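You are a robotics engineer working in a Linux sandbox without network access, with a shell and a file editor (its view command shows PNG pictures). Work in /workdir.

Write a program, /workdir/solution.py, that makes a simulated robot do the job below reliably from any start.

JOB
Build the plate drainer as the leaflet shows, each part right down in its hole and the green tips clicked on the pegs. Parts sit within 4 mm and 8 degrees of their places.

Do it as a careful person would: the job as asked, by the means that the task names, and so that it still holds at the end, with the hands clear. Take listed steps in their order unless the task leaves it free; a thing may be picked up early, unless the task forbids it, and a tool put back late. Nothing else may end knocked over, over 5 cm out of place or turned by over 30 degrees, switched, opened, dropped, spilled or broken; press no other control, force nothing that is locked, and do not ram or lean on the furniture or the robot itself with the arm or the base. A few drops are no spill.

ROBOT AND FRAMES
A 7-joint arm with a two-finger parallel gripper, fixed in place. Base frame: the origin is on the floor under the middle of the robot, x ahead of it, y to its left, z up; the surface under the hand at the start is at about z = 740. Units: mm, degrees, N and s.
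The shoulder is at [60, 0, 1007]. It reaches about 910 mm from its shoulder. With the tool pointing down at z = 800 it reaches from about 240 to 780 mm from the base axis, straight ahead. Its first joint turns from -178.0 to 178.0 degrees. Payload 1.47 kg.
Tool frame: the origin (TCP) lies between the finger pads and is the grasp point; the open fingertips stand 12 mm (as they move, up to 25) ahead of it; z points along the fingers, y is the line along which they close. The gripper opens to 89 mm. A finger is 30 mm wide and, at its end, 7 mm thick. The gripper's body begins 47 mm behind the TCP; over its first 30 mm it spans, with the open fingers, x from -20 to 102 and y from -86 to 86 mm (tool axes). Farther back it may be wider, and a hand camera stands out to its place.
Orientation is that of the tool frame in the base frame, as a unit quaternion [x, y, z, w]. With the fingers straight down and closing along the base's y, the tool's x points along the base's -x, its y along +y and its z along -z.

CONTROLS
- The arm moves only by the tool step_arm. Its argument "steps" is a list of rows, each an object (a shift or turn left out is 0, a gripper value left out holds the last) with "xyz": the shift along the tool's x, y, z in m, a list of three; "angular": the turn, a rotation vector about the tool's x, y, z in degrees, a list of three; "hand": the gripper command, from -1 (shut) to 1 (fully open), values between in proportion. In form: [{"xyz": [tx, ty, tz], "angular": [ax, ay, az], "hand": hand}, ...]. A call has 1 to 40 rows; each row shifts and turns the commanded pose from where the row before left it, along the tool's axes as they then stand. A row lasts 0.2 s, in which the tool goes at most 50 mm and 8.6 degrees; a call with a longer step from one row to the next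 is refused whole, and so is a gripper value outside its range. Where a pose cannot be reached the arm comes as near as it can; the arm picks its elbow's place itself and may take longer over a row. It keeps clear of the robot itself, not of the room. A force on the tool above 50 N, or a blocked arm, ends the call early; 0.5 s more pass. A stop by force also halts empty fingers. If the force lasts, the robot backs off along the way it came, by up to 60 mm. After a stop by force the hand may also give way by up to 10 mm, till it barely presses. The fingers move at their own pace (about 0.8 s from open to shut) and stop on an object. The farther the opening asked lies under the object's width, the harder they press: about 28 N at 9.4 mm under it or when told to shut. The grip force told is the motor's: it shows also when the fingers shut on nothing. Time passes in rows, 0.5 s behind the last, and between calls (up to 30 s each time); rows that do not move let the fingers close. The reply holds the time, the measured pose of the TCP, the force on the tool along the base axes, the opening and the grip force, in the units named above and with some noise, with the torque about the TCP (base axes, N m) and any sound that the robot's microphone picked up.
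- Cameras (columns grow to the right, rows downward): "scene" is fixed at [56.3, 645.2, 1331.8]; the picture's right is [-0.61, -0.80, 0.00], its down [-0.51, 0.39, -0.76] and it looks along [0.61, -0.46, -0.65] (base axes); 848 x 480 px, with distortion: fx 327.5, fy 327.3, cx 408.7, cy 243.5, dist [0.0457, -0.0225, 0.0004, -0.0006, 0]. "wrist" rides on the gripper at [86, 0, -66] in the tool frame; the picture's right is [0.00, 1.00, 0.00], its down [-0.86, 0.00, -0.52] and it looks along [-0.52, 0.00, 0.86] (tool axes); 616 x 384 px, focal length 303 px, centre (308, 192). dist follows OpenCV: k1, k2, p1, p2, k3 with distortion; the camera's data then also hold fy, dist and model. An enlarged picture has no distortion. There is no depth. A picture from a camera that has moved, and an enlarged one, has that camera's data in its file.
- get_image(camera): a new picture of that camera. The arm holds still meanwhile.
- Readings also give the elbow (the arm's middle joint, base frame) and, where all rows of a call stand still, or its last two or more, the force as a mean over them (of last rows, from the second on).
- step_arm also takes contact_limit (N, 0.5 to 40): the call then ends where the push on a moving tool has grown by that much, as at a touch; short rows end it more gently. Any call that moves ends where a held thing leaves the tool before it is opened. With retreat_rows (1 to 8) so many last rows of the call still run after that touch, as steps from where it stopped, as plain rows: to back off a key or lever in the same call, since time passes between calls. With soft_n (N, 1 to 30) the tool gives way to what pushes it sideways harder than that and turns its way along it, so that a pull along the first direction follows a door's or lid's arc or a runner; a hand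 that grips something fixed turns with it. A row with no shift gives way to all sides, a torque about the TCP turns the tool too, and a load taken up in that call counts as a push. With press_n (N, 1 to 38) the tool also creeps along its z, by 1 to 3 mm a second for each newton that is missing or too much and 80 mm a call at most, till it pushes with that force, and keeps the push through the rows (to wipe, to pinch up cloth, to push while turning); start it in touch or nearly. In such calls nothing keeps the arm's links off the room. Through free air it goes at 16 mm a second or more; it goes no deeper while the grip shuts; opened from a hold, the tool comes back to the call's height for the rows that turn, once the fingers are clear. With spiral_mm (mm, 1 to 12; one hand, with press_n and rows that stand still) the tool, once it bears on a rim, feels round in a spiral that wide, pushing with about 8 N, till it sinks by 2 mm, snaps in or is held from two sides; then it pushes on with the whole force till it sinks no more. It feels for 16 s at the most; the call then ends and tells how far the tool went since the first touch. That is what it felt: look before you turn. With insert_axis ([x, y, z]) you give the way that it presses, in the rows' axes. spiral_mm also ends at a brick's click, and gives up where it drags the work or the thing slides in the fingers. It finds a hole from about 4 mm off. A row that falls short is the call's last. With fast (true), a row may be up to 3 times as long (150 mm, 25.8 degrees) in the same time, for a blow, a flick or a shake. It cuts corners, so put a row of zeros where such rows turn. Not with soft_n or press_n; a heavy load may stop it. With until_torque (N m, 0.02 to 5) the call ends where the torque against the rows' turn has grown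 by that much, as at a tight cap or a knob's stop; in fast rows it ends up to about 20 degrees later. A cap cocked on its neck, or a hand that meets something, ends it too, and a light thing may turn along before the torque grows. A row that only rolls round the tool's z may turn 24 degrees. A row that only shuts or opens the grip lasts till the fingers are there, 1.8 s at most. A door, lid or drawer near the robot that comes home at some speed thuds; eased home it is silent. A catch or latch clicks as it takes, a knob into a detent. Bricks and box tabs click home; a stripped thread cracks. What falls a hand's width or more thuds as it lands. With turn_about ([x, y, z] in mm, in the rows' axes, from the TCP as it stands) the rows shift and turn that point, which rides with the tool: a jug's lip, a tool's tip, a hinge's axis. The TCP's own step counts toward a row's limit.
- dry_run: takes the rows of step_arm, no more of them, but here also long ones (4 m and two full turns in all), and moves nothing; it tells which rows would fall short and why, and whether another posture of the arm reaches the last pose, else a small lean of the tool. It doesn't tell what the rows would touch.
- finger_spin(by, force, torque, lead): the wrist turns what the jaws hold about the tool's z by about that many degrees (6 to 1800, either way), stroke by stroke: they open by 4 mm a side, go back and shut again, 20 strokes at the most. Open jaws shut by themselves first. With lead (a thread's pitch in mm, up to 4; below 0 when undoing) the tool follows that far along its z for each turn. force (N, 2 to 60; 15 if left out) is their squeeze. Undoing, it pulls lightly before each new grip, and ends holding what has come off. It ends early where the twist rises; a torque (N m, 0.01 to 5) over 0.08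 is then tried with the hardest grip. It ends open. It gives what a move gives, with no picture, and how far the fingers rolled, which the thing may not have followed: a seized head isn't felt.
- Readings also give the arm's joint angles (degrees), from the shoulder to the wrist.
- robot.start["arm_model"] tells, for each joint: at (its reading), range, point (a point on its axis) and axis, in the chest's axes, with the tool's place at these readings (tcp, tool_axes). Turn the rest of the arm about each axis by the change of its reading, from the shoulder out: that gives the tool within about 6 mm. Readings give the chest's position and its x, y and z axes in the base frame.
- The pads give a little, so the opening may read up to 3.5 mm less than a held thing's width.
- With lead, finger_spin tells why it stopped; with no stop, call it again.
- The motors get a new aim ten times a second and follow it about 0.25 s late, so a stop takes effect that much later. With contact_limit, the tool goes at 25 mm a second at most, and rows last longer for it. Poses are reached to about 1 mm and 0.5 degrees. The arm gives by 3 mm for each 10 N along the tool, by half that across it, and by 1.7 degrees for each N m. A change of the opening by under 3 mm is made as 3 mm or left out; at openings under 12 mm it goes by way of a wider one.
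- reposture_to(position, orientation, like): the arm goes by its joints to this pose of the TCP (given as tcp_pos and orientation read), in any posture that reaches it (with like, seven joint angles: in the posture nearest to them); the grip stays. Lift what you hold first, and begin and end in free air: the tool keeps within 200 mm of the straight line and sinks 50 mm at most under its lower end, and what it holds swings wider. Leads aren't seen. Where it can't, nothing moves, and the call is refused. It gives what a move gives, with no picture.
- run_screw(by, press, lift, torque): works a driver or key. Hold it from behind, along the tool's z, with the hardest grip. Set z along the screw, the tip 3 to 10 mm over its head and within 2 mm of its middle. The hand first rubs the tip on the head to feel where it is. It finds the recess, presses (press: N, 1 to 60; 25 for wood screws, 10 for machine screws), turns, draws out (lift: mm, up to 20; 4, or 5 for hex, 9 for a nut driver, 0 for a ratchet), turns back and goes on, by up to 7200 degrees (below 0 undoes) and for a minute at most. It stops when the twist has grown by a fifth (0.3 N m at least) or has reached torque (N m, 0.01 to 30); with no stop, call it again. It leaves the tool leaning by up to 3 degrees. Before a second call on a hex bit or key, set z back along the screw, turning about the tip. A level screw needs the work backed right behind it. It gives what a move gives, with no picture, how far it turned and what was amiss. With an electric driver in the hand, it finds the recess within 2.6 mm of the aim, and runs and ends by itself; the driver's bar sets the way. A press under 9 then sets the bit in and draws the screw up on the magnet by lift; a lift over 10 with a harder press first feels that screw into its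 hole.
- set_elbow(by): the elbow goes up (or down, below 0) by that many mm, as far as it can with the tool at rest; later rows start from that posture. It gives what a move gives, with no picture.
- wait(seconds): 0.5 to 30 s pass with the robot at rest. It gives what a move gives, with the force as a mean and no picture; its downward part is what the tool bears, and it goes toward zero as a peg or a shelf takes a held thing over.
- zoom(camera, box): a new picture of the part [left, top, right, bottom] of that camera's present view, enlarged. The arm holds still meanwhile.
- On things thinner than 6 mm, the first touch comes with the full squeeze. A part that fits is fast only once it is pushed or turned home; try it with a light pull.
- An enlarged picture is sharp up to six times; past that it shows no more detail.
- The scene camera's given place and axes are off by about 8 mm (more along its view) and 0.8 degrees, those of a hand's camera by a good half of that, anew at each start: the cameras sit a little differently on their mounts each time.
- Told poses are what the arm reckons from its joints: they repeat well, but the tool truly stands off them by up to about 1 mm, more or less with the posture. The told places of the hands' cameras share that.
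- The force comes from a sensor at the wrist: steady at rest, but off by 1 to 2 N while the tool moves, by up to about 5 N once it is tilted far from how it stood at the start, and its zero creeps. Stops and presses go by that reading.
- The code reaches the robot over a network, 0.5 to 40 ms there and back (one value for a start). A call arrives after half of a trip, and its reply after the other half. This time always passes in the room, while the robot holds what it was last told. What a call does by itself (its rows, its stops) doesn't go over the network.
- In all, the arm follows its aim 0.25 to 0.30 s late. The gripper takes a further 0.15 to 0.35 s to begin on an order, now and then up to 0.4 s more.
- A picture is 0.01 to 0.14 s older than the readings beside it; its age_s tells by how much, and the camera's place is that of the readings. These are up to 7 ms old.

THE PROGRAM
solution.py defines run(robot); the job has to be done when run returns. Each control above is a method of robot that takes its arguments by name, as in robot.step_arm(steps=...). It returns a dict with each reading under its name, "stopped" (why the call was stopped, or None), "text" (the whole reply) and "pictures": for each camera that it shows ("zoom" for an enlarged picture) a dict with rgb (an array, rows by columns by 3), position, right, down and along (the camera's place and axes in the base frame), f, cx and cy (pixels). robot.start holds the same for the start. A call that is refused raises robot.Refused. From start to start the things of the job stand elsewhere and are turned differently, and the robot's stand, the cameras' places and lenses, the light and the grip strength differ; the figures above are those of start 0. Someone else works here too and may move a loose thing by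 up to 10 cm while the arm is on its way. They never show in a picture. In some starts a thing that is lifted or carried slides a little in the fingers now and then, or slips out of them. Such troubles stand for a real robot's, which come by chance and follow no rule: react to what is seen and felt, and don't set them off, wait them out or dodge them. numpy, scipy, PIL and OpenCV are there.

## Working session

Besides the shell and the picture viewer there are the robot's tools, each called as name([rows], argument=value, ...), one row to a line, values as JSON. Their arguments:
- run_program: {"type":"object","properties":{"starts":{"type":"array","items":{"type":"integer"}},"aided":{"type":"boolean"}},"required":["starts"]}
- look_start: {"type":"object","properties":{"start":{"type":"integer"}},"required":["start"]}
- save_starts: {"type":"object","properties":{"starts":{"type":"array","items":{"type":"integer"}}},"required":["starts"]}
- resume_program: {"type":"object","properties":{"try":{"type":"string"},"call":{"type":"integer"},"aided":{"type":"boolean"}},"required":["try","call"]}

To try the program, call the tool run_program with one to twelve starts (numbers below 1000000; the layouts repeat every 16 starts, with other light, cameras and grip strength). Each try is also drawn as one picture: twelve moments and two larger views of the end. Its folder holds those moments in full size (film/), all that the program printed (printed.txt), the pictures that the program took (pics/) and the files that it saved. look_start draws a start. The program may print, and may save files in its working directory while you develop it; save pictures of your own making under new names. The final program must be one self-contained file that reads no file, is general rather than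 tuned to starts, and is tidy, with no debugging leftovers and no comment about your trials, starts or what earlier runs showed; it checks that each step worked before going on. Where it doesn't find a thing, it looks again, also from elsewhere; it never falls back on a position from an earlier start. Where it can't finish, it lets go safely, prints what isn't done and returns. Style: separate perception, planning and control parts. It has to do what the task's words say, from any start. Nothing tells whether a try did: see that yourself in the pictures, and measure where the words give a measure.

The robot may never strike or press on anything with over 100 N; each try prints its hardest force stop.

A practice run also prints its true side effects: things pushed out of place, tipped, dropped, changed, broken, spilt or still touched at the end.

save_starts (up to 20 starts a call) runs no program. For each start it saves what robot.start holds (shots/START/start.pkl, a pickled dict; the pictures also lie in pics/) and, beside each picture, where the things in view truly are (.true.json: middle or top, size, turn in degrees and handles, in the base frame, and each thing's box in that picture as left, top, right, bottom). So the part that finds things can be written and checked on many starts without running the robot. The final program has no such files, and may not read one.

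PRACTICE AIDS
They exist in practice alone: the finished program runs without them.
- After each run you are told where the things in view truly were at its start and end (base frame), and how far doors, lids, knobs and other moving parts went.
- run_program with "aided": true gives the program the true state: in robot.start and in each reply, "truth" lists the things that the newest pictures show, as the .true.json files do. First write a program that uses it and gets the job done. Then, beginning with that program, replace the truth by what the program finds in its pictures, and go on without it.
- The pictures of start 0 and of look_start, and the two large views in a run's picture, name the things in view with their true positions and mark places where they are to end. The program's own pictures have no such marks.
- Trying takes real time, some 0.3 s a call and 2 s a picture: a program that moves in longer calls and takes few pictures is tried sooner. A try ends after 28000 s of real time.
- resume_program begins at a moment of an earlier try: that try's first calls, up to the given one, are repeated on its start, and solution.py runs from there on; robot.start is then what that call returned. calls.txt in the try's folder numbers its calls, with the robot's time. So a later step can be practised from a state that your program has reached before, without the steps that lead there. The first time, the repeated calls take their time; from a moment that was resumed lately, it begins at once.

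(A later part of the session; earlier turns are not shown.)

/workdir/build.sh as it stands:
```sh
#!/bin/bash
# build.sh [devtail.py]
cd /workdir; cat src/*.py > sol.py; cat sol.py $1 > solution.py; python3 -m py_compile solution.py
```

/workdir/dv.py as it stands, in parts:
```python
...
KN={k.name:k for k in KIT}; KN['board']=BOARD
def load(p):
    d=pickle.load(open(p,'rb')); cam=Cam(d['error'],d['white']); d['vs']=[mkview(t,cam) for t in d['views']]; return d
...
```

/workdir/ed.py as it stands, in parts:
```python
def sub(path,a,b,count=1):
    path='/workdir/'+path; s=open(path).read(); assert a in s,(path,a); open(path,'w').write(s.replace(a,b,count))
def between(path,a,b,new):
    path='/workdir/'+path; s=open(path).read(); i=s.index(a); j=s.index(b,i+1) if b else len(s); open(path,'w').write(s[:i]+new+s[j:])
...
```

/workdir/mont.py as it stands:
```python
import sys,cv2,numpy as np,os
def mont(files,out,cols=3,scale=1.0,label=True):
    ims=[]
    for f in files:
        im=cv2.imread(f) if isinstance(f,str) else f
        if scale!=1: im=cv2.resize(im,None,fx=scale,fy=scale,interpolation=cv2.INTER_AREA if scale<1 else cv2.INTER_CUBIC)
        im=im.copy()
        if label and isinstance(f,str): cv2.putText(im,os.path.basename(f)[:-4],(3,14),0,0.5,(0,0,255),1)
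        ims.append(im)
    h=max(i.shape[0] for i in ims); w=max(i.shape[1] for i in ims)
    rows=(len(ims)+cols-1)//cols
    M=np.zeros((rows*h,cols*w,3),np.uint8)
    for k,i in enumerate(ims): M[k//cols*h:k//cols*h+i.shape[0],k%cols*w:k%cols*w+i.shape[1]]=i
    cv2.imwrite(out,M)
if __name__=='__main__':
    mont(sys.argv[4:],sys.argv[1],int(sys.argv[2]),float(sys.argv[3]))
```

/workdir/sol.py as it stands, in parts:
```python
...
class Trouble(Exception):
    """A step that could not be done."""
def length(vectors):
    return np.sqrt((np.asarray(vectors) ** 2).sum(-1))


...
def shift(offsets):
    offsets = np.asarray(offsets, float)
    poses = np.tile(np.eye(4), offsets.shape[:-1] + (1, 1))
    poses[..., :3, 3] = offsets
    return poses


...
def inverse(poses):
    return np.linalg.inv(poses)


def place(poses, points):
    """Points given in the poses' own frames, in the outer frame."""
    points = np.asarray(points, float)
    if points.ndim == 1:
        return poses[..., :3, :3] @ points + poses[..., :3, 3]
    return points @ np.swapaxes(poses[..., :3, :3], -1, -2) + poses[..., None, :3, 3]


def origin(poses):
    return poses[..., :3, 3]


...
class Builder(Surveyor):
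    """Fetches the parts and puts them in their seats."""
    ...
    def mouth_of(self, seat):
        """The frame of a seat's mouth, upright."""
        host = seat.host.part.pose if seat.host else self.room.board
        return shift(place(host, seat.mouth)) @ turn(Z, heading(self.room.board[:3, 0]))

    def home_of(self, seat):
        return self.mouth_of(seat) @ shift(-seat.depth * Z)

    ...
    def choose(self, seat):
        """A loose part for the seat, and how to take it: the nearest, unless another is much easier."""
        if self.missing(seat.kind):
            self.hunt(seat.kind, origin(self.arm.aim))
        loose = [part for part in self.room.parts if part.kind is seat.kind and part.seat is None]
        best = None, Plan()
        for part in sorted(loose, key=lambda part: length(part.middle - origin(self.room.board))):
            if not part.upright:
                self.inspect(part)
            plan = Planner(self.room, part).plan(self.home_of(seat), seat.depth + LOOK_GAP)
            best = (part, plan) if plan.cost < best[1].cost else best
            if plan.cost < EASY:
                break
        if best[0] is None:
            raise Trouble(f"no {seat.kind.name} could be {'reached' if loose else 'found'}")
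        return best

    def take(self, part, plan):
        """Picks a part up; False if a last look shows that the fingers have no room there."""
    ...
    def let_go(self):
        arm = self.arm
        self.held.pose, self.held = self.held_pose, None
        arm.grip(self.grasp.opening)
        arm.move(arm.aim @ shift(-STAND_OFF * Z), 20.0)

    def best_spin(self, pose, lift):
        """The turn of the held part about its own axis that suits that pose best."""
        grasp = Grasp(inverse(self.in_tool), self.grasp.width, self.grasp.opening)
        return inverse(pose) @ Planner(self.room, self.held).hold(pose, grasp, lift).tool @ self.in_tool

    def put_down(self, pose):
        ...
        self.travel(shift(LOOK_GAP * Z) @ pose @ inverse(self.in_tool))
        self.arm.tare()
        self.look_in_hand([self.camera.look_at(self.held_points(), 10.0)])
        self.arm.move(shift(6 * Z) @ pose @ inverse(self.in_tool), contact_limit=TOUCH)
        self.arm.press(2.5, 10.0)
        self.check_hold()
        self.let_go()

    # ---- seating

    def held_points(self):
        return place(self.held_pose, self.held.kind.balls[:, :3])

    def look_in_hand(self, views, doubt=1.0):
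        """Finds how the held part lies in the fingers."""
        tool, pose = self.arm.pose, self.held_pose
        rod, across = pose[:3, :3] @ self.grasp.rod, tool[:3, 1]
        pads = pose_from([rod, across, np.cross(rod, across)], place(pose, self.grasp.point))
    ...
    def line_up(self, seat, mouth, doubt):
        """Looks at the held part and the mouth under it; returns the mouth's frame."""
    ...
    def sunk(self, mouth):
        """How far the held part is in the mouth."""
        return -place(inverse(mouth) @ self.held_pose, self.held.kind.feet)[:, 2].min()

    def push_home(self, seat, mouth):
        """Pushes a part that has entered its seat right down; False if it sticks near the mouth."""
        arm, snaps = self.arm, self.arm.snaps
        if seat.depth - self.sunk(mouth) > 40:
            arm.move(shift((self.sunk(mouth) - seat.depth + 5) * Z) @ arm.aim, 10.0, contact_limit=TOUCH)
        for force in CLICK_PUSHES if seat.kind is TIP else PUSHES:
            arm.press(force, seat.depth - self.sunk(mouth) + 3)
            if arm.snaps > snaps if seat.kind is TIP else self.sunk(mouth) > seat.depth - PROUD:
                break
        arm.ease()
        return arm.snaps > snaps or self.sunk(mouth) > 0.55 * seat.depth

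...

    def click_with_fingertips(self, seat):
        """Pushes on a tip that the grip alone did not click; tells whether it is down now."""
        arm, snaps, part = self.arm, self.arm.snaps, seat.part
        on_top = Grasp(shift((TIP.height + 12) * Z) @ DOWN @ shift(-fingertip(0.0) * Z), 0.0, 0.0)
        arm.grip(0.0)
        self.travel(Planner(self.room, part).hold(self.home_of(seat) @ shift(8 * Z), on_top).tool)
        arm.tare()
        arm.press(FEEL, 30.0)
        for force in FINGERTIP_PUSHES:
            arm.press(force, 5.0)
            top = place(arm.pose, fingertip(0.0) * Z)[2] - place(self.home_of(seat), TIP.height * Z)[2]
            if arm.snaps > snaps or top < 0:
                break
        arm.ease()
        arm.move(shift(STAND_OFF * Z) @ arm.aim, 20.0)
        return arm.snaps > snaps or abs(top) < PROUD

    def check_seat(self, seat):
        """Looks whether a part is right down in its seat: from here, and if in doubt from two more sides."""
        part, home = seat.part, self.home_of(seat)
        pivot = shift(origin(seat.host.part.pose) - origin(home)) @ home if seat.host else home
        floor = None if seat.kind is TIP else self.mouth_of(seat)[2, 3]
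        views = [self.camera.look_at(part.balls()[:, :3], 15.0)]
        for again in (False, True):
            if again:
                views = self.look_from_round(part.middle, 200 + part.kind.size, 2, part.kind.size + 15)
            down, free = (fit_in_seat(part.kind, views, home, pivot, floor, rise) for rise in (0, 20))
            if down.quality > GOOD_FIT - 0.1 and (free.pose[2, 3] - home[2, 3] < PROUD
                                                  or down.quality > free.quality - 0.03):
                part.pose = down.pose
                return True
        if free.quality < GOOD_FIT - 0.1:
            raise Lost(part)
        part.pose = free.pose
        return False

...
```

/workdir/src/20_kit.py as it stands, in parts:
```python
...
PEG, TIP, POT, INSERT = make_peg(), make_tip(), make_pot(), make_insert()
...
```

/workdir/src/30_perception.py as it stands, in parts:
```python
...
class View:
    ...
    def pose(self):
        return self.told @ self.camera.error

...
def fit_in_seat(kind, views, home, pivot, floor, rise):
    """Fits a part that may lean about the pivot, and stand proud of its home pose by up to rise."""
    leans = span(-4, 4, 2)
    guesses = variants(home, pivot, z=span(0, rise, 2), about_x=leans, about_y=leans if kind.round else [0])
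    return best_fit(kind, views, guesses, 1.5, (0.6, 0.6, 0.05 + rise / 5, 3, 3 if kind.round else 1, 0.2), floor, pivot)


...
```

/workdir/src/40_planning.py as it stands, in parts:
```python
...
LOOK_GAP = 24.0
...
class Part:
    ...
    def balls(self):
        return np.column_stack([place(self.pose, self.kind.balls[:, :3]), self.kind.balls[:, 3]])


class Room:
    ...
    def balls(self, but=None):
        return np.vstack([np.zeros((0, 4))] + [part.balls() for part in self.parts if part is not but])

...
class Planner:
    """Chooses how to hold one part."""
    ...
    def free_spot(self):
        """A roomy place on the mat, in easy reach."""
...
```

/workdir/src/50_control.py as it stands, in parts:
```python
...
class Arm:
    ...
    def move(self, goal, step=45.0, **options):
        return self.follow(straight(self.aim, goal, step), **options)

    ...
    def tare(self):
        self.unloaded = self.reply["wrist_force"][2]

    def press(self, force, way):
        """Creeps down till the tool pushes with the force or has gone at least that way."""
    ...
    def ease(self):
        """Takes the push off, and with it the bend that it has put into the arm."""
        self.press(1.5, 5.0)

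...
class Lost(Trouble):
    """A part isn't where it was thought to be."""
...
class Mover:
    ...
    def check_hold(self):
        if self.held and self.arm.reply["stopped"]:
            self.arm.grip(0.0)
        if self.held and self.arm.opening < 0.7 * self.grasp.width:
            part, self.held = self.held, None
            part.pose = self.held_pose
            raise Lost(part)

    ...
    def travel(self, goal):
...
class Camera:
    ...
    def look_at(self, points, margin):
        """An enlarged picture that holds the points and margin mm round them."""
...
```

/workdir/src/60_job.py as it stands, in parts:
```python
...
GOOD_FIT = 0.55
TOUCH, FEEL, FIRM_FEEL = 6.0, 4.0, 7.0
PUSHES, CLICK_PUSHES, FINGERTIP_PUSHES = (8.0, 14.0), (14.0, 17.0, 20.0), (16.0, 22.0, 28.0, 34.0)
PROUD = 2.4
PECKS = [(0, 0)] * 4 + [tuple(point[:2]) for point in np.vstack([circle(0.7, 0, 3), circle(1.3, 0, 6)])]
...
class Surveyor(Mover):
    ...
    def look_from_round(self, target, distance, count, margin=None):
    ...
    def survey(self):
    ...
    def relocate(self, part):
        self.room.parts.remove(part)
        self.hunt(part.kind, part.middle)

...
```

```bash
cd /workdir && cut -c1-200 runs/017_start14/log.txt | head -120; ls runs/017_start14 | head -80
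```

```text
board [321.23 385.26 775.5 ] 44.87 cam [-2.83  0.25 -6.86] [ 0.03  0.07 -0.36] {}
[('ins', 101, -339, 34, 0), ('pot', 119, -224, 22, 0), ('tip', -176, -268, -14, 0), ('tip', -175, -354, -15, 0), ('tip', -127, -169, -15, 1), ('tip', -88, -315, -15, 0)]
== peg 1 t 50.3 # 23
  plan 0.0 lean 0 twist -57 grasp 0 stop None cpu 0.2
  confirm q 0.90 moved [ 0.25 -0.77 -0.06] tilt 0.3
  inhand q 0.94 foot [ 0.73 -0.92  0.81] rot [ 0.1   0.42 -0.  ] w 9.8
  mouth q 0.82 [-0.56  0.04 -0.07] tilt 0.0
  press 4 #39 from [[-0.1, 0.4, 2.7]] to [[0.1, -0.4, -11.9]] F [-0.4, -0.1, -0.1] dt 2.2
  press 8 #40 from [[0.1, -0.4, -11.9]] to [[2.4, 0.4, -17.5]] F [0.8, 0.1, 7.2] dt 2.1
  check q 0.95 off [-0.6   0.24 -0.  ] tilt 0.6
  check q 0.95 off [-0.84  0.23 -0.68] tilt 0.8
== peg 2 t 85.6 # 47
  plan 0.0 lean 0 twist -55 grasp 0 stop None cpu 0.3
  confirm q 0.94 moved [ 0.87 -0.55 -0.04] tilt 0.2
  inhand q 0.94 foot [1.2  0.04 0.41] rot [-0.12  0.98  0.  ] w 10.1
  mouth q 0.88 [0.53 0.59 0.65] tilt 0.0
  press 4 #63 from [[-0.1, 0.2, 1.6]] to [[0.3, 0.2, -11.8]] F [0.5, 0.1, 0.3] dt 2.1
  press 8 #64 from [[0.3, 0.2, -11.8]] to [[0.8, 0.5, -18.8]] F [-1.0, -1.2, 7.8] dt 2.2
  check q 0.97 off [ 0.72  0.63 -0.  ] tilt 0.4
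  check q 0.97 off [ 0.64  0.92 -0.85] tilt 0.7
== peg 3 t 114.6 # 69
  plan 0.0 lean 0 twist -59 grasp 0 stop None cpu 0.3
  confirm q 0.94 moved [ 0.58 -0.28 -0.11] tilt 0.3
  inhand q 0.94 foot [ 1.19 -1.04  0.64] rot [0.18 0.71 0.  ] w 10.1
  mouth q 0.83 [-0.31  0.56 -0.28] tilt 0.0
  press 4 #85 from [[0.5, 0.2, 2.6]] to [[0.4, 0.5, -10.0]] F [0.0, 0.2, 0.1] dt 2.2
  press 8 #86 from [[0.4, 0.5, -10.0]] to [[2.3, -0.3, -18.1]] F [0.5, -0.8, 7.6] dt 2.3
  check q 0.96 off [-0.43  0.64 -0.  ] tilt 0.5
  check q 0.96 off [-0.3   0.61  0.69] tilt 0.1
== peg 4 t 149.5 # 93
  plan 0.0 lean 0 twist 101 grasp 0 stop None cpu 0.3
  confirm q 0.92 moved [ 0.75 -0.11 -0.08] tilt 0.2
  inhand q 0.97 foot [-0.84 -0.63  0.33] rot [-0.07  0.32  0.  ] w 10.1
  mouth q 0.78 [0.35 0.33 0.2 ] tilt 0.0
  press 4 #109 from [[-0.5, 0.0, 2.4]] to [[-0.1, 0.2, -11.0]] F [-0.2, 0.0, 0.7] dt 2.2
  press 8 #110 from [[-0.1, 0.2, -11.0]] to [[2.1, -0.1, -18.5]] F [0.1, -0.6, 7.8] dt 2.3
  check q 0.97 off [-0.54  0.67 -0.  ] tilt 0.6
  check q 0.96 off [-0.35  0.62  0.89] tilt 0.2
== tip 1 t 185.2 # 117
  plan 0.8 lean 1 twist 16 grasp 0 stop None cpu 0.5
  confirm q 0.99 moved [ 0.2  -0.26  0.02] tilt 0.3
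  inhand q 0.85 foot [-1.78 -0.21  0.11] rot [ 0.21 -2.27  0.  ] w 16.4
  mouth q 0.93 [-0.33  0.87  0.02] tilt 0.5
  press 7 #130 from [[-0.6, 0.3, 2.5]] to [[0.3, 0.2, -6.1]] F [0.1, 0.3, 5.9] dt 2.1
  press 14 #131 from [[0.3, 0.2, -6.1]] to [[3.0, 1.0, -8.5]] F [-0.3, 0.0, 13.1] dt 2.2
   #132 206.5 ['heard: snap'] [285.8, 522.1, 889.4] [0.5, 0.5, 16.8] 18.3
  press 17 #132 from [[3.0, 1.0, -8.5]] to [[4.3, 1.7, -12.7]] F [0.5, 0.5, 16.8] dt 1.9
  check q 0.83 off [ 0.73 -0.52  0.01] tilt 0.3
  check q 0.93 off [ 1.49 -1.76  2.78] tilt 1.0
  check q 0.48 off [0.52 0.1  0.01] tilt 0.3
  check q 0.90 off [ 1.03 -0.89  3.03] tilt 0.6
  plan 0.0 lean 1 twist 98 grasp 0 stop None cpu 0.3
  confirm q 0.95 moved [-1.02 -0.5  -0.41] tilt 0.7
  inhand q 0.99 foot [-1.35 -0.26  0.76] rot [ 0.2  -2.43 -0.  ] w 18.3
  mouth q 0.67 [-2.47  0.21 -0.06] tilt 1.7
  press 7 #156 from [[1.7, 1.1, 6.8]] to [[0.9, 0.8, 7.3]] F [0.1, 0.3, 7.9] dt 2.2
  inhand q 0.98 foot [ 0.01 -0.12 -0.13] rot [-0.03  0.17 -0.  ] w 18.3
  mouth q 0.68 [-4.87  0.07 -0.15] tilt 3.9
  press 7 #163 from [[1.5, 0.7, 7.4]] to [[1.4, 1.0, 7.5]] F [0.5, 0.6, 7.3] dt 2.1
  press 7 #167 from [[2.2, 1.0, 7.4]] to [[1.2, 0.3, 7.4]] F [0.2, 0.7, 7.5] dt 2.1
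  press 7 #171 from [[1.8, 0.4, 7.5]] to [[0.5, -0.1, 7.5]] F [0.4, 0.3, 6.7] dt 2.1
  inhand q 0.86 foot [-0.04  0.2   0.17] rot [-0.06 -0.48 -0.  ] w 18.3
  mouth q 0.53 [-0.82 -0.63 -0.06] tilt 4.3
  press 7 #178 from [[2.2, 1.1, 7.5]] to [[2.1, 0.8, 7.4]] F [0.0, 0.2, 7.9] dt 2.2
  press 7 #182 from [[1.8, 1.9, 7.4]] to [[1.3, 1.5, 7.5]] F [0.0, 0.4, 7.5] dt 2.2
  press 7 #186 from [[1.3, 0.1, 7.5]] to [[0.5, 0.3, 7.5]] F [0.0, 0.1, 7.5] dt 2.2
  inhand q 0.88 foot [-0.96 -0.07  1.5 ] rot [0.07 7.61 0.01] w 18.3
  mouth q 0.43 [ 0.43 -1.77  0.01] tilt 4.0
  press 7 #193 from [[2.3, -0.1, 5.8]] to [[2.4, -0.5, 5.8]] F [0.5, 0.0, 7.0] dt 2.2
  press 7 #197 from [[1.4, 0.7, 5.6]] to [[1.5, 0.2, 5.5]] F [1.0, 0.5, 7.1] dt 2.2
  press 7 #201 from [[0.4, 1.2, 5.6]] to [[0.7, 1.3, 5.4]] F [0.6, 0.1, 6.9] dt 2.2
  inhand q 0.93 foot [ 0.28  0.   -0.08] rot [ 0.02 -1.11 -0.  ] w 18.3
  mouth q 0.45 [-1.92 -2.56 -0.15] tilt 5.0
  press 7 #208 from [[-0.4, 0.1, 5.8]] to [[0.6, 0.2, 5.7]] F [0.3, -0.3, 7.9] dt 2.1
  press 7 #212 from [[-0.8, -0.9, 6.0]] to [[0.2, -1.1, 5.7]] F [0.9, 0.3, 6.5] dt 2.2
  press 7 #216 from [[1.4, -1.1, 5.8]] to [[1.7, -1.0, 5.7]] F [0.7, -0.1, 7.0] dt 2.2
   ! fill Trouble('tip 1 does not go in')
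   ! fill Trouble('tip 1 does not go in')
Traceback (most recent call last):
  File "solution.py", line 1861, in run
    try: _run(Rec(robot))
         ~~~~^^^^^^^^^^^^
  File "solution.py", line 1758, in run
    Builder(robot).build()
    ~~~~~~~~~~~~~~~~~~~~^^
  File "solution.py", line 1753, in build
    self.fill(seat)
    ~~~~~~~~~^^^^^^
  File "solution.py", line 1792, in g
    try: r=f(s,*a,**k)
           ~^^^^^^^^^^
  File "solution.py", line 1792, in g
    try: r=f(s,*a,**k)
           ~^^^^^^^^^^
  File "solution.py", line 1742, in fill
    if self.try_seat(seat):
       ~~~~~~~~~~~~~^^^^^^
  File "solution.py", line 1733, in try_seat
    self.insert(seat)
    ~~~~~~~~~~~^^^^^^
  File "solution.py", line 1686, in insert
    raise Trouble(f"{seat.name} does not go in")
<run_path>.Trouble: tip 1 does not go in

calls.txt
film
film.png
log.txt
o001_peg1_pick.pkl
o001_peg1_pick0.jpg
o002_peg1_seat.pkl
o002_peg1_seat0.jpg
o002_peg1_seat1.jpg
o003_peg1_check.pkl
o003_peg1_check0.jpg
o004_peg2_pick.pkl
o004_peg2_pick0.jpg
o005_peg2_seat.pkl
o005_peg2_seat0.jpg
o005_peg2_seat1.jpg
o006_peg2_check.pkl
o006_peg2_check0.jpg
o007_peg3_pick.pkl
o007_peg3_pick0.jpg
o008_peg3_seat.pkl
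o008_peg3_seat0.jpg
o008_peg3_seat1.jpg
o009_peg3_check.pkl
o009_peg3_check0.jpg
o010_peg4_pick.pkl
o010_peg4_pick0.jpg
o011_peg4_seat.pkl
o011_peg4_seat0.jpg
o011_peg4_seat1.jpg
o012_peg4_check.pkl
o012_peg4_check0.jpg
o013_tip1_pick.pkl
o013_tip1_pick0.jpg
o014_tip1_seat.pkl
o014_tip1_seat0.jpg
o015_tip1_check.pkl
o015_tip1_check0.jpg
o016_tip1_check.pkl
o016_tip1_check0.jpg
o016_tip1_check1.jpg
o017_tip1_pick.pkl
o017_tip1_pick0.jpg
o018_tip1_seat.pkl
o018_tip1_seat0.jpg
o019_tip1_seat.pkl
o019_tip1_seat0.jpg
o020_tip1_seat.pkl
o020_tip1_seat0.jpg
o021_tip1_seat.pkl
o021_tip1_seat0.jpg
o022_tip1_seat.pkl
o022_tip1_seat0.jpg
pics
printed.txt
solution.py
state_peg1.pkl
state_peg2.pkl
state_peg3.pkl
state_peg4.pkl
state_tip1.pkl
trace.pkl
```

```bash
cd /workdir && python3 mont.py tmp/m.png 2 0.6 runs/017_start14/o014_tip1_seat0.jpg runs/017_start14/o015_tip1_check0.jpg runs/017_start14/o016_tip1_check0.jpg runs/017_start14/o016_tip1_check1.jpg runs/017_start14/o017_tip1_pick0.jpg runs/017_start14/o018_tip1_seat0.jpg; grep -h -A3 "snap" runs/017_start1[123]/log.txt | grep "check\|snap" | cut -c1-120
```

```text
   #145 260.0 ['heard: snap'] [427.7, 521.7, 891.6] [0.0, 0.1, 16.8] 18.8
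  check q 0.93 off [ 0.63 -1.68  0.03] tilt 1.1
  check q 0.95 off [ 0.42 -1.02  1.31] tilt 0.6
   #170 296.8 ['heard: snap'] [485.8, 463.8, 891.0] [0.1, -0.1, 16.2] 18.4
  check q 0.87 off [-0.85  1.2   0.01] tilt 0.4
  check q 0.92 off [-0.9  2.4  2.3] tilt 1.2
   #194 337.6 ['heard: snap'] [541.6, 406.4, 892.5] [-0.4, 0.6, 8.2] 18.4
  check q 0.92 off [-0.94  0.48  0.  ] tilt 0.2
  check q 0.93 off [-0.96  0.99  0.98] tilt 0.5
   #221 379.6 ['heard: snap'] [594.5, 329.0, 872.5] [2.8, 0.9, 17.9] 18.4
  check q 0.75 off [-1.9   0.7   0.02] tilt 1.0
  check q 0.83 off [-0.06  1.85  0.78] tilt 0.9
   #152 247.3 ['heard: snap'] [572.2, 266.5, 890.6] [0.3, -0.2, 16.7] 18.5
  check q 0.82 off [-0.67  1.08  0.01] tilt 0.3
  check q 0.92 off [-1.43  2.32  2.81] tilt 1.2
   #179 286.0 ['heard: snap'] [572.3, 187.4, 889.5] [-0.2, -0.2, 17.1] 18.5
  check q 0.85 off [-0.2  -0.1   0.01] tilt 0.2
  check q 0.97 off [-0.15 -1.59  2.77] tilt 0.7
   #206 328.7 ['heard: snap'] [572.8, 104.6, 888.8] [-0.6, 0.0, 17.0] 18.5
  check q 0.96 off [0.01 0.4  0.01] tilt 0.0
  check q 0.99 off [-0.39  1.04  1.36] tilt 0.5
   #229 365.8 ['heard: snap'] [570.9, 26.2, 889.2] [0.1, 0.1, 8.9] 18.7
  check q 0.92 off [-0.28 -0.01  0.01] tilt 0.2
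  check q 0.98 off [-0.52 -1.06  1.92] tilt 0.5
   #135 239.3 ['heard: snap'] [570.1, 266.5, 892.1] [0.4, -0.3, 17.4] 18.4
  check q 0.83 off [0.19 0.88 0.02] tilt 0.4
  check q 0.98 off [0.12 2.92 1.71] tilt 1.5
   #176 316.4 ['heard: snap'] [570.1, 185.7, 889.9] [0.1, 0.5, 10.1] 18.4
  check q 0.88 off [ 0.91  0.29 -0.  ] tilt 0.5
  check q 0.95 off [ 1.22 -0.81  2.1 ] tilt 0.7
   #200 360.3 ['heard: snap'] [570.5, 106.2, 890.3] [0.0, 0.2, 9.8] 18.7
  check q 0.85 off [0.41 0.11 0.  ] tilt 0.4
  check q 0.95 off [ 0.47 -1.17  2.46] tilt 0.5
   #251 455.6 ['heard: snap'] [559.5, 15.0, 869.2] [-3.7, 1.4, 5.8] 18.4
  check q 0.65 off [ 1.68  0.85 -0.03] tilt 0.9
  check q 0.99 off [-0.9  -1.59  2.31] tilt 0.9
```

View /workdir/tmp/m.png

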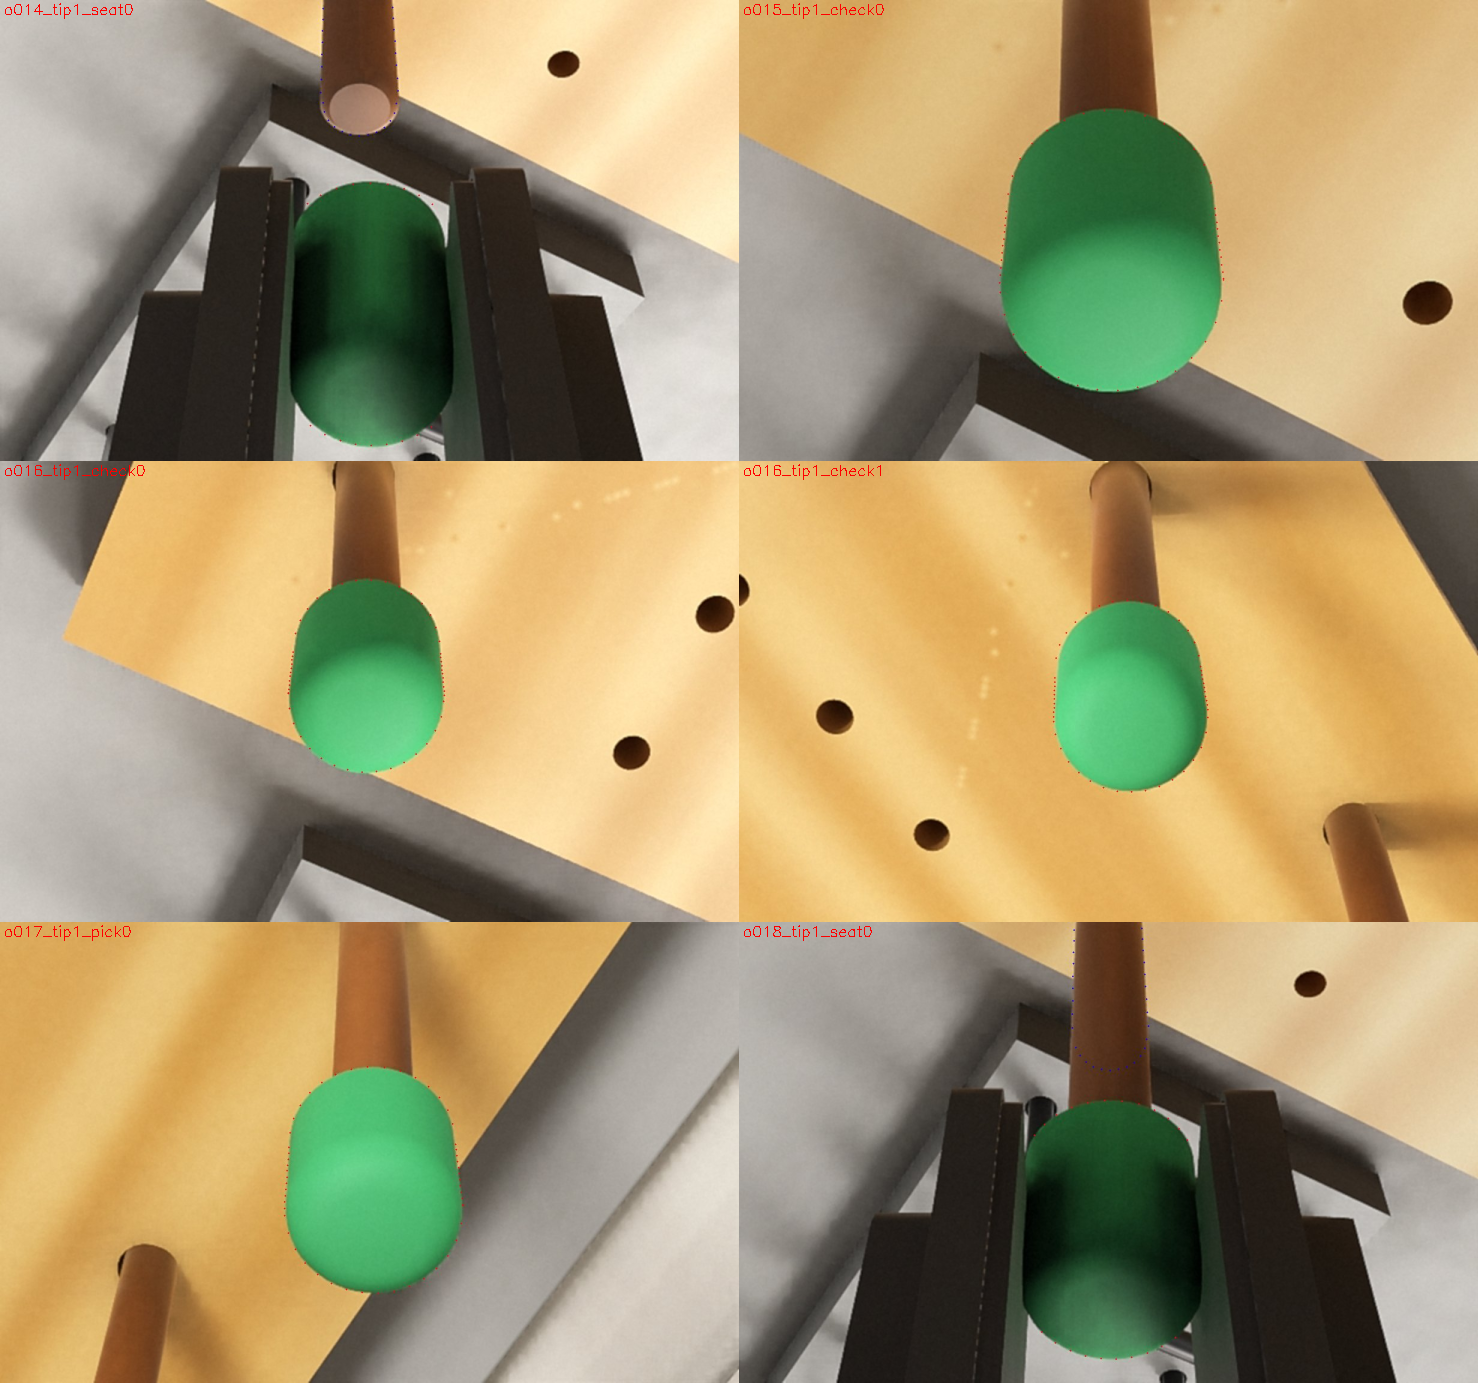

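```bash
cd /workdir && for s in 11 12 13; do echo "--- $s"; grep -n "relocate\|hunt\|->.*missing\|!\|SHORT\|no room\|inspect\|stop \[" runs/017_start$s/log.txt | cut -c1-170; grep -c "press 4 " runs/017_start$s/log.txt; awk '/^==/{s=$2 $3} /plan/{ if ($2>3) print s, $0}' runs/017_start$s/log.txt; done; python3 - <<'E'
import json
d=json.load(open('/workdir/shots/0/pics/000_scene.true.json')) if __import__('os').path.exists('/workdir/shots/0/pics/000_scene.true.json') else None
print(d and str(d)[:600])
E
ls shots/0 shots/0/*
```

```text
--- 11
44:  inspect [-210.9 -160.6  -29.1] [-1.    0.03 -0.02]
57:  inspect [-209.9 -160.5  -26.8] [-1.    0.04  0.01]
70:  inspect [-210.3 -160.8  -27.1] [-1.    0.04 -0.  ]
82:  inspect [-210.7 -160.   -28. ] [-1.    0.04  0.  ]
16
tip1   no plan
tip2   plan 6.6 lean 14 twist 24 grasp 29 stop None cpu 1.0
tip3   plan 6.6 lean 30 twist 24 grasp 23 stop None cpu 1.7
tip4   plan 6.6 lean 15 twist 24 grasp 29 stop None cpu 1.0
--- 12
42:   ! take Lost('the tip was lost')
43:  relocate tip [-108. -263.  -15.]
44:  hunt tip [-108. -263.  -15.]
45:  -> tip [ -28. -258.  -14.] 0 missing 0
14
--- 13
41:  inspect [-206.2 -166.4  -26.8] [-1.   -0.05 -0.  ]
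54:  inspect [-206.3 -166.6  -27.1] [-1.   -0.05 -0.  ]
55:  plan 14.2 lean 15 twist 8 grasp 36 stop [  31. -300.  -16.] cpu 9.4
58:   ! take Lost('the tip was lost')
59:  relocate tip [-167. -361.  -15.]
60:  hunt tip [-167. -361.  -15.]
61:  -> tip [-111. -416.  -15.] 0 missing 0
62:  inspect [-206.4 -166.6  -27.3] [-1.   -0.05 -0.  ]
63:  plan 14.2 lean 15 twist 8 grasp 36 stop [  31. -300.  -16.] cpu 8.5
74:  inspect [-206.2 -166.6  -27.3] [-1.   -0.05 -0.01]
88:  inspect [-206.4 -166.6  -27.2] [-1.   -0.05 -0.  ]
89:  plan 13.9 lean 15 twist 8 grasp 36 stop [  31. -300.  -16.] cpu 8.3
93:  inspect [  29.6 -299.2  -17.4] [ 0.7  -0.71 -0.02]
14
tip1   no plan
tip2   plan 14.2 lean 15 twist 8 grasp 36 stop [  31. -300.  -16.] cpu 9.4
tip2   plan 14.2 lean 15 twist 8 grasp 36 stop [  31. -300.  -16.] cpu 8.5
tip3   no plan
tip4   plan 13.9 lean 15 twist 8 grasp 36 stop [  31. -300.  -16.] cpu 8.3
tip4   plan 7.6 lean 1 twist -27 grasp 33 stop None cpu 9.1
{'time_s': 0.0, 'things': [{'name': 'tall plate hoop', 'centre': [490.0, 558.0, 804.0], 'size': [6.0, 88.0, 109.0], 'yaw': -90.0, 'tilt': 4, 'foot_top_z': [750.0, 859.0], 'box': [295, 292, 326, 346]}, {'name': 'tall plate hoop', 'centre': [490.0, 492.0, 804.0], 'size': [6.0, 88.0, 109.0], 'yaw': -90.0, 'tilt': 4, 'foot_top_z': [750.0, 859.0], 'box': [327, 277, 356, 328]}, {'name': 'tall plate hoop', 'centre': [490.0, 459.0, 804.0], 'size': [6.0, 88.0, 109.0], 'yaw': -90.0, 'tilt': 4, 'foot_top_z': [750.0, 859.0], 'box': [341, 270, 369, 320]}, {'name': 'tall plate hoop', 'centre': [490.0, 393.0
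shots/0/start.pkl

shots/0:
pics
start.pkl

shots/0/pics:
000_scene.json
000_scene.png
000_scene.true.json
000_wrist.json
000_wrist.png
000_wrist.true.json
```

View /workdir/start0/pics/000_scene.png

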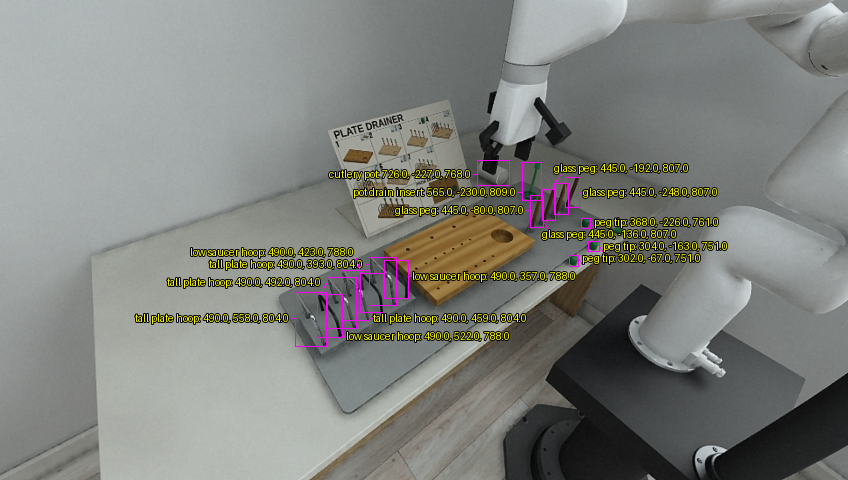

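```bash
cd /workdir && cat dv.py ed.py && for s in 016_start10 017_start11 017_start12 017_start13; do awk '/^==/{s=$2 $3} /check q/{print s, $0}' runs/$s/log.txt | grep -v "tip" | awk '{printf "%s", (NR%2? $1" "$4 : " | "$0"\n")}' | cut -c1-100; done | awk '{$3="";$4="";$5="";print}' | column -c 200
```

```text
import json,glob,pickle,os,time,sys
import numpy as np,cv2
from PIL import Image
from sol import *
np.set_printoptions(precision=2,suppress=True,linewidth=150)
class Cam:
    def __init__(s,error=None,white=None):
        s.error=np.eye(4) if error is None else error; s.white=np.ones(3,np.float32) if white is None else white
def pic(png):
    j=json.load(open(png[:-4]+'.json')); j=dict(j); j['rgb']=np.array(Image.open(png).convert('RGB')); return j
def mkview(t,cam):
    rgb,told,f,c,op=t
    return View(dict(rgb=rgb,right=told[:3,0],down=told[:3,1],along=told[:3,2],position=told[:3,3],f=f,cx=c[0]+.5,cy=c[1]+.5),cam,op)
def survey(path):
    d=pickle.load(open(path,'rb')); cam=Cam(d['error'],d['white'])
    return d['board'],cam,[mkview(t,cam) for t in d['views']]
def draw(view,items,scale=2,crop=None,floor=None):
    im=cv2.resize(view.rgb.astype(np.uint8),None,fx=scale,fy=scale,interpolation=cv2.INTER_CUBIC)
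    for kind,pose,col in items:
        _,px,n,w=view.expect(kind.outline,pose,floor)
        for p in px[w>0]:
            q=((p+.5)*scale-.5); cv2.circle(im,(int(round(q[0])),int(round(q[1]))),0 if scale<3 else 1,col,-1)
    if crop is not None:
        c=(view.project(crop[0])+.5)*scale; r=crop[1]
        im=cv2.getRectSubPix(im,(2*r,2*r),(float(c[0]),float(c[1])))
    return im
def sheet(ims,cols,out='tmp/m.png'):
    h=max(i.shape[0] for i in ims); w=max(i.shape[1] for i in ims); rows=(len(ims)+cols-1)//cols
    S=np.zeros((rows*h,cols*w,3),np.uint8)
    for k,i in enumerate(ims): S[k//cols*h:k//cols*h+i.shape[0],k%cols*w:k%cols*w+i.shape[1]]=i
    Image.fromarray(S).save(out)
NAMES={'cutlery pot':'pot','pot drain insert':'insert','peg tip':'tip','glass peg':'peg','tall plate hoop':'tall hoop','low saucer hoop':'low hoop'}
def truth(st):
    t=json.load(open(glob.glob(f'shots/{st%16}/pics/*scene.true.json')[0]))
    t=t.get('things',t) if isinstance(t,dict) else t
    return [(NAMES[x['name']],np.array(x['centre']),x['tilt'],x['yaw']) for x in t if x['name'] in NAMES]
def nearest(st,kind,pose):
    m=place(pose,kind.middle); c=[(length(x[1]-m),m-x[1],x[2]) for x in truth(st) if x[0]==kind.name]
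    return min(c,key=lambda a:a[0])[1:] if c else None
def offline(st,path=None,cls=None):
    B,cam,vs=survey(path or f'runs/008_start{st}/survey.pkl')
    S=(cls or Surveyor).__new__(cls or Surveyor); start=pickle.load(open(f'shots/{st%16}/start.pkl','rb'))
    S.kinematics=Kinematics(start); S.room=Room(S.kinematics,740.); S.room.board=B; S.room.fixtures=[None]
    S.find_board=lambda: vs[:5]
    sets=[vs[5:8],vs[8:11]]
    S.look_from_round=lambda c,d,n: sets.pop(0) if sets else []
    return S,vs
KN={k.name:k for k in KIT}; KN['board']=BOARD
def load(p):
    d=pickle.load(open(p,'rb')); cam=Cam(d['error'],d['white']); d['vs']=[mkview(t,cam) for t in d['views']]; return d
def state(run,seat='peg1'):
    d=pickle.load(open(f'runs/{run}/state_{seat}.pkl','rb')); R=Room(Kinematics(d['start']),d['level']); R.board=d['board']
    R.parts=[Part(KN[n],p) for n,p,s in d['parts']]; R.supports=[Slab(*s) for s in d['supports']]; R.fixtures=[Slab(*s) for s in d['fixtures']]
    seats=leaflet_steps()
    for p,(n,_,s) in zip(R.parts,d['parts']):
        if s: p.seat=[x for x in seats if x.name==s][0]; p.seat.part=p
    return R,Cam(d['error'],d['white']),seats,d
def runviews(run,cam,upto,opening=12.2):
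    fs=[f for f in sorted(glob.glob(f'runs/{run}/pics/*.png')) if 'scene' not in f]
    return [View(pic(f),cam,opening) for f in fs[:upto]],fs[:upto]
def sub(path,a,b,count=1):
    path='/workdir/'+path; s=open(path).read(); assert a in s,(path,a); open(path,'w').write(s.replace(a,b,count))
def between(path,a,b,new):
    path='/workdir/'+path; s=open(path).read(); i=s.index(a); j=s.index(b,i+1) if b else len(s); open(path,'w').write(s[:i]+new+s[j:])
G,K,V,P,C,J,B,D='src/10_geometry.py','src/20_kit.py','src/30_perception.py','src/40_planning.py','src/50_control.py','src/60_job.py','src/70_build.py','dev_tail.py'bash: column: command not found
```

```bash
cd /workdir && cat > t16.py <<'E'
from dv import *
import collections
res=collections.defaultdict(list)
for f in sorted(glob.glob('runs/016_start10/*_check.pkl')+glob.glob('runs/017_start1[123]/*_check.pkl')):
    d=load(f); kind=KN[d['items'][0][0]]; home=d['prior']
    if kind in (TIP,INSERT): continue
    floor=d['board'][2,3]
    row=[]
    for off in ((0,0,0),(0,0,6),(0,0,18),(0,4,18.5)):
        h=home@shift(-np.array(off,float))
        down,free=(fit_in_seat(kind,d['vs'],h,h,floor,r) for r in (0,20))
        row+= [down.quality,free.quality,free.pose[2,3]-h[2,3]]
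    res[kind.name,len(d['vs'])].append(row)
for k,v in res.items():
    v=np.array(v); print(k,len(v)); print(np.percentile(v,[0,50,100],axis=0))
E
python3 t16.py
```

```text
('peg', 1) 16
[[ 0.93  0.74 -1.83  0.85  0.83  3.85  0.5   0.91 14.01  0.48  0.85 13.52]
 [ 0.96  0.96 -0.21  0.9   0.96  5.09  0.63  0.94 15.51  0.62  0.9  16.45]
 [ 0.98  0.97 20.17  0.91  0.97 18.22  0.84  0.96 17.73  0.85  0.96 19.2 ]]
('tall hoop', 1) 16
[[ 0.79  0.77 -3.    0.65  0.76  2.82  0.38  0.75 14.96  0.22  0.5   7.97]
 [ 0.83  0.83 -0.19  0.74  0.82  5.82  0.55  0.82 17.58  0.55  0.67 15.76]
 [ 0.88  0.87  1.8   0.81  0.89  7.18  0.65  0.88 19.17  0.65  0.83 18.72]]
('low hoop', 1) 12
[[ 0.82  0.87 -2.64  0.77  0.87  2.77  0.33  0.87 15.09  0.39  0.75  9.97]
 [ 0.87  0.89 -1.6   0.81  0.89  4.17  0.68  0.89 16.18  0.64  0.79 13.44]
 [ 0.9   0.92 -0.65  0.87  0.92  5.37  0.77  0.92 17.4   0.75  0.87 17.25]]
('pot', 1) 4
[[ 0.85  0.87 -0.73  0.56  0.87  5.25  0.45  0.87 17.25  0.39  0.76 16.92]
 [ 0.88  0.9   0.01  0.56  0.9   6.    0.48  0.89 18.02  0.44  0.79 19.07]
 [ 0.91  0.92  0.62  0.6   0.92  6.61  0.52  0.92 18.6   0.5   0.82 19.9 ]]
```

```bash
cd /workdir && cat > t17.py <<'E'
import sys,re,glob,collections,ast
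import numpy as np
np.set_printoptions(precision=1,suppress=True,linewidth=170)
R=collections.defaultdict(list); N=collections.defaultdict(list)
for f in sorted(sum((glob.glob(f'runs/{a}/log.txt') for a in sys.argv[1:]),[])):
    seat=None; last=None; n=0
    for l in list(open(f))+['== end 0']:
        if l.startswith('=='):
            if last is not None:
                k=seat.split()[0]
                if k=='hoop': k+='T' if int(seat.split()[1])<5 else 'L'
                R[k].append(-last); N[k].append(n)
            seat=l[3:].split(' t ')[0]; last=None; n=0
        m=re.match(r'  press (\S+) #\d+ from .* to (\[\[.*\]\]) F',l)
        if m:
            last=min(p[2] for p in ast.literal_eval(m[2])); n+=m[1] in('4','7')
for k in R: print(k,np.sort(R[k]) if len(R[k])<25 else np.percentile(R[k],[0,5,25,50,75,95,100]),'pecks',sorted(collections.Counter(N[k]).items()))
E
python3 t17.py 016_start10 017_start1[123] 011_start7; sed -n '/== hoop 1/,/== hoop 3/p;/== pot/,$p' runs/017_start12/log.txt | cut -c1-170
```

```text
peg [17.9 18.1 18.2 18.2 18.3 18.4 18.4 18.4 18.4 18.5 18.6 18.7 18.9 19.  19.  19.  19.1 19.3 19.3 19.7] pecks [(1, 19), (2, 1)]
tip [12.3 12.4 12.5 12.5 12.6 13.  13.  13.  13.1 13.1 13.1 13.2 13.2 13.2 13.5 14.1 14.9 15.7 16.8 17.3] pecks [(1, 20)]
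hoopT [17.1 17.3 17.4 17.7 18.2 18.4 18.5 18.6 18.6 18.7 18.7 18.8 19.1 19.1 19.1 19.4 19.4 19.6 19.9 20.2] pecks [(1, 17), (2, 2), (5, 1)]
hoopL [18.6 18.9 18.9 18.9 19.  19.  19.  19.1 19.2 19.6 19.6 20.  20.9 22.8 24.1] pecks [(1, 12), (2, 3)]
pot [17.3 17.8 18.1 18.3 18.5] pecks [(1, 5)]
insert [87.2 88.  88.3 88.7 88.8] pecks [(1, 4), (2, 1)]
== hoop 1 t 378.3 # 237
  plan 0.0 lean 16 twist -42 grasp 1 stop None cpu 0.2
  confirm q 0.83 moved [-0.07  4.01 -0.57] tilt 9.1
  inhand q 0.88 foot [-2.01 -1.32  0.54] rot [ 0.45 -1.04 -0.  ] w 6.0
  mouth q 0.87 [ 0.15  0.46 -0.07] tilt 0.0
  press 4 #252 from [[-0.2, -0.3, 2.6], [-0.2, -0.1, 2.3]] to [[-0.0, -0.1, -8.7], [-0.0, 0.1, -9.0]] F [-0.5, -0.1, -0.9] dt 2.1
  press 8 #253 from [[-0.0, -0.1, -8.7], [-0.0, 0.1, -9.0]] to [[0.4, 1.0, -16.7], [0.4, 1.3, -17.1]] F [-1.6, 0.1, 6.4] dt 2.4
  check q 0.83 off [-0.1   3.28 -0.12] tilt 3.8
  check q 0.83 off [0.04 3.2  0.41] tilt 3.7
== hoop 2 t 407.5 # 258
  plan 0.2 lean 16 twist -47 grasp 1 stop None cpu 0.2
  confirm q 0.82 moved [ 0.09  3.41 -0.6 ] tilt 8.8
  inhand q 0.86 foot [-1.2   0.81  0.06] rot [-0.91 -0.61  0.05] w 6.0
  mouth q 0.86 [0.52 0.6  0.24] tilt 0.0
  press 4 #273 from [[0.3, -0.5, 2.1], [0.3, -0.2, 2.1]] to [[-0.1, 0.0, -7.8], [-0.1, 0.3, -8.0]] F [-1.3, 0.0, -0.7] dt 2.1
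  press 8 #274 from [[-0.1, 0.0, -7.8], [-0.1, 0.3, -8.0]] to [[0.6, 0.9, -17.2], [0.6, 1.2, -17.3]] F [-3.0, 0.1, 6.4] dt 2.6
  check q 0.79 off [ 0.71  0.37 -0.  ] tilt 0.3
  check q 0.78 off [0.82 0.29 0.55] tilt 0.4
== hoop 3 t 439.0 # 280
== pot t 610.7 # 394
  plan 0.0 lean 0 twist -107 grasp 0 stop None cpu 0.2
  confirm q 0.93 moved [-0.12 -0.21  0.04] tilt 0.2
  inhand q 0.94 foot [ 0.26 -0.69 -0.55] rot [0.17 0.03 0.  ] w 58.1
  mouth q 0.55 [-1.01 -0.53  0.11] tilt 0.0
  press 4 #409 from [[-0.6, 0.5, 2.7]] to [[0.0, 0.4, -8.2]] F [-0.3, -0.4, -0.7] dt 2.1
  press 8 #410 from [[0.0, 0.4, -8.2]] to [[1.4, -0.0, -18.1]] F [-2.1, 0.3, 7.3] dt 2.6
  check q 0.91 off [-0.47 -0.28  0.  ] tilt 0.4
  check q 0.92 off [-0.52 -0.42  0.17] tilt 0.4
== insert t 640.3 # 414
  plan 0.0 lean 0 twist -110 grasp 0 stop None cpu 0.3
  confirm q 0.63 moved [-0.09  0.55  0.21] tilt 0.8
  inhand q 0.68 foot [ 0.7  -0.1  -1.54] rot [-0.3  -0.64  0.  ] w 15.6
  mouth q 0.49 [ 0.05  0.94 -0.02] tilt 0.4
  press 4 #428 from [[0.4, 0.3, 2.9]] to [[0.3, 0.5, -10.5]] F [-0.4, -0.2, -0.4] dt 2.2
  press 8 #430 from [[0.6, 0.4, -83.7]] to [[2.0, 0.5, -88.3]] F [-1.0, 0.0, 6.6] dt 2.2
  check q 0.60 off [-0.17 -0.46 -0.  ] tilt 0.5
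  check q 0.72 off [-0.03  0.3  -2.25] tilt 0.2
```

```bash
cd /workdir && python3 - <<'E'
from ed import *
sub(B,'''sorted(loose, key=lambda part: length(part.middle - origin(self.room.board))):''','''sorted(loose, key=lambda part: (not part.upright, length(part.middle - origin(self.room.board)))):''')
between(B,'    def push_home(self','    def click_with_fingertips','''    def push_home(self, seat, mouth, snaps):
        """Pushes a part that has entered its seat; tells whether it is felt, or a tip heard, to be right down."""
        arm = self.arm

        def is_home():
            return arm.snaps > snaps if seat.kind is TIP else self.sunk(mouth) > seat.depth - PROUD

        if seat.depth - self.sunk(mouth) > 40:
            arm.move(shift((self.sunk(mouth) - seat.depth + 5) * Z) @ arm.aim, 10.0, contact_limit=TOUCH)
        for force in CLICK_PUSHES if seat.kind is TIP else PUSHES:
            arm.press(force, seat.depth - self.sunk(mouth) + 3)
            if is_home():
                break
        arm.ease()
        return is_home()

    def insert(self, seat):
        """Brings the held part over its seat and feels its way in; tells whether it was felt to be right down."""
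        arm, mouth, doubt, snaps = self.arm, self.mouth_of(seat), 1.0, self.arm.snaps
        spin = self.best_spin(self.home_of(seat), seat.depth + LOOK_GAP)

        def tool_at(*offset):
            return mouth @ shift(offset) @ spin @ inverse(self.in_tool)

        self.travel(tool_at(0, 0, LOOK_GAP))
        arm.tare()
        for attempt, aside in enumerate(PECKS):
            if attempt % 3 == 1 or not attempt:
                if attempt:
                    arm.move(tool_at(0, 0, LOOK_GAP))
                self.check_hold()
                mouth = self.line_up(seat, mouth, doubt)
                arm.move(tool_at(*aside, 10))
            arm.move(tool_at(*aside, 5))
            arm.move(tool_at(*aside, 2.5))
            arm.press(FIRM_FEEL if seat.kind is TIP else FEEL, 8.0)
            self.check_hold()
            if self.sunk(mouth) > 3.5 or arm.snaps > snaps:
                home = self.push_home(seat, mouth, snaps)
                # A tip that sticks on its peg would draw the peg out if it were lifted again.
                if home or seat.kind is TIP or self.sunk(mouth) > 0.55 * seat.depth:
                    return home
            if seat.host is None and self.sunk(mouth) < 6:
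                # It stands on the board, which tells how far it sticks out of the fingers.
                self.in_tool, doubt = inverse(arm.pose) @ shift(self.sunk(mouth) * Z) @ self.held_pose, 0.3
            arm.move(shift((6 + max(0.0, self.sunk(mouth))) * Z) @ arm.pose)
        arm.move(tool_at(0, 0, LOOK_GAP))
        raise Lost(self.set_aside())

''')
between(B,'    def check_seat(self',None,'''    def rise_in_seat(self, seat, views):
        """How far the pictures show a part to stand proud of its seat; inf if they don't show it there."""
        part, home = seat.part, self.home_of(seat)
        pivot = shift(origin(seat.host.part.pose) - origin(home)) @ home if seat.host else home
        floor = None if seat.kind is TIP else self.mouth_of(seat)[2, 3]
        down, free = (fit_in_seat(part.kind, views, home, pivot, floor, rise) for rise in (0, 20))
        fit = down if down.quality > free.quality - 0.03 else free
        if fit.quality < GOOD_FIT - 0.1:
            return np.inf
        part.pose = fit.pose
        return fit.pose[2, 3] - home[2, 3]

    def check_seat(self, seat, allowed):
        """Looks whether a part is down in its seat to within so many mm: from here, and if in doubt from
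        two more sides."""
        part = seat.part
        rise = self.rise_in_seat(seat, [self.camera.look_at(part.balls()[:, :3], 15.0)])
        if rise > allowed:
            rise = self.rise_in_seat(seat, self.look_from_round(part.middle, 200 + part.kind.size, 2,
                                                                part.kind.size + 15))
        if rise == np.inf:
            raise Lost(part)
        return rise <= allowed

    def try_seat(self, seat):
        """One go at a seat; tells whether it is filled now."""
        part, plan = self.choose(seat)
        if not self.take(part, plan):
            return False
        if plan.stopover is not None:
            self.put_down(plan.stopover)
            return False
        felt_home = self.insert(seat)
        self.let_go()
        part.seat, seat.part = seat, part
        if seat.kind is not TIP:
            return self.check_seat(seat, 2 * PROUD if felt_home else PROUD)
        for _ in range(3):
            self.check_seat(seat, seat.depth + 3)
            if felt_home or self.click_with_fingertips(seat):
                return True
        raise Trouble(f"{seat.name} does not click")

    def fill(self, seat):
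        lost = None
        for _ in range(8):
            if seat.part:
                seat.part.seat, seat.part = None, None
            if lost:
                self.relocate(lost)
            try:
                if self.try_seat(seat):
                    return
                lost = None
            except Lost as trouble:
                lost = trouble.part
        raise Trouble(f"{seat.name} could not be put in")

    def build(self):
        self.survey()
        for seat in self.seats:
            self.fill(seat)
        self.arm.move(shift(60 * Z) @ self.arm.aim)


def run(robot):
    Builder(robot).build()
''')
sub(B,'''    # ---- seating
''','''    def set_aside(self):
        """Lowers the held part on a free place as it hangs, and returns it."""
        part, pose = self.held, self.held_pose
        lowest = (self.held_points()[:, 2] - part.kind.balls[:, 3]).min()
        under = np.r_[place(pose, part.kind.middle)[:2], lowest]
        self.put_down(shift(Planner(self.room, part).free_spot() - under) @ pose)
        return part

    # ---- seating
''')
E
./build.sh dev_tail.py && python3 -c "import solution"
```

```text
(no output)
```

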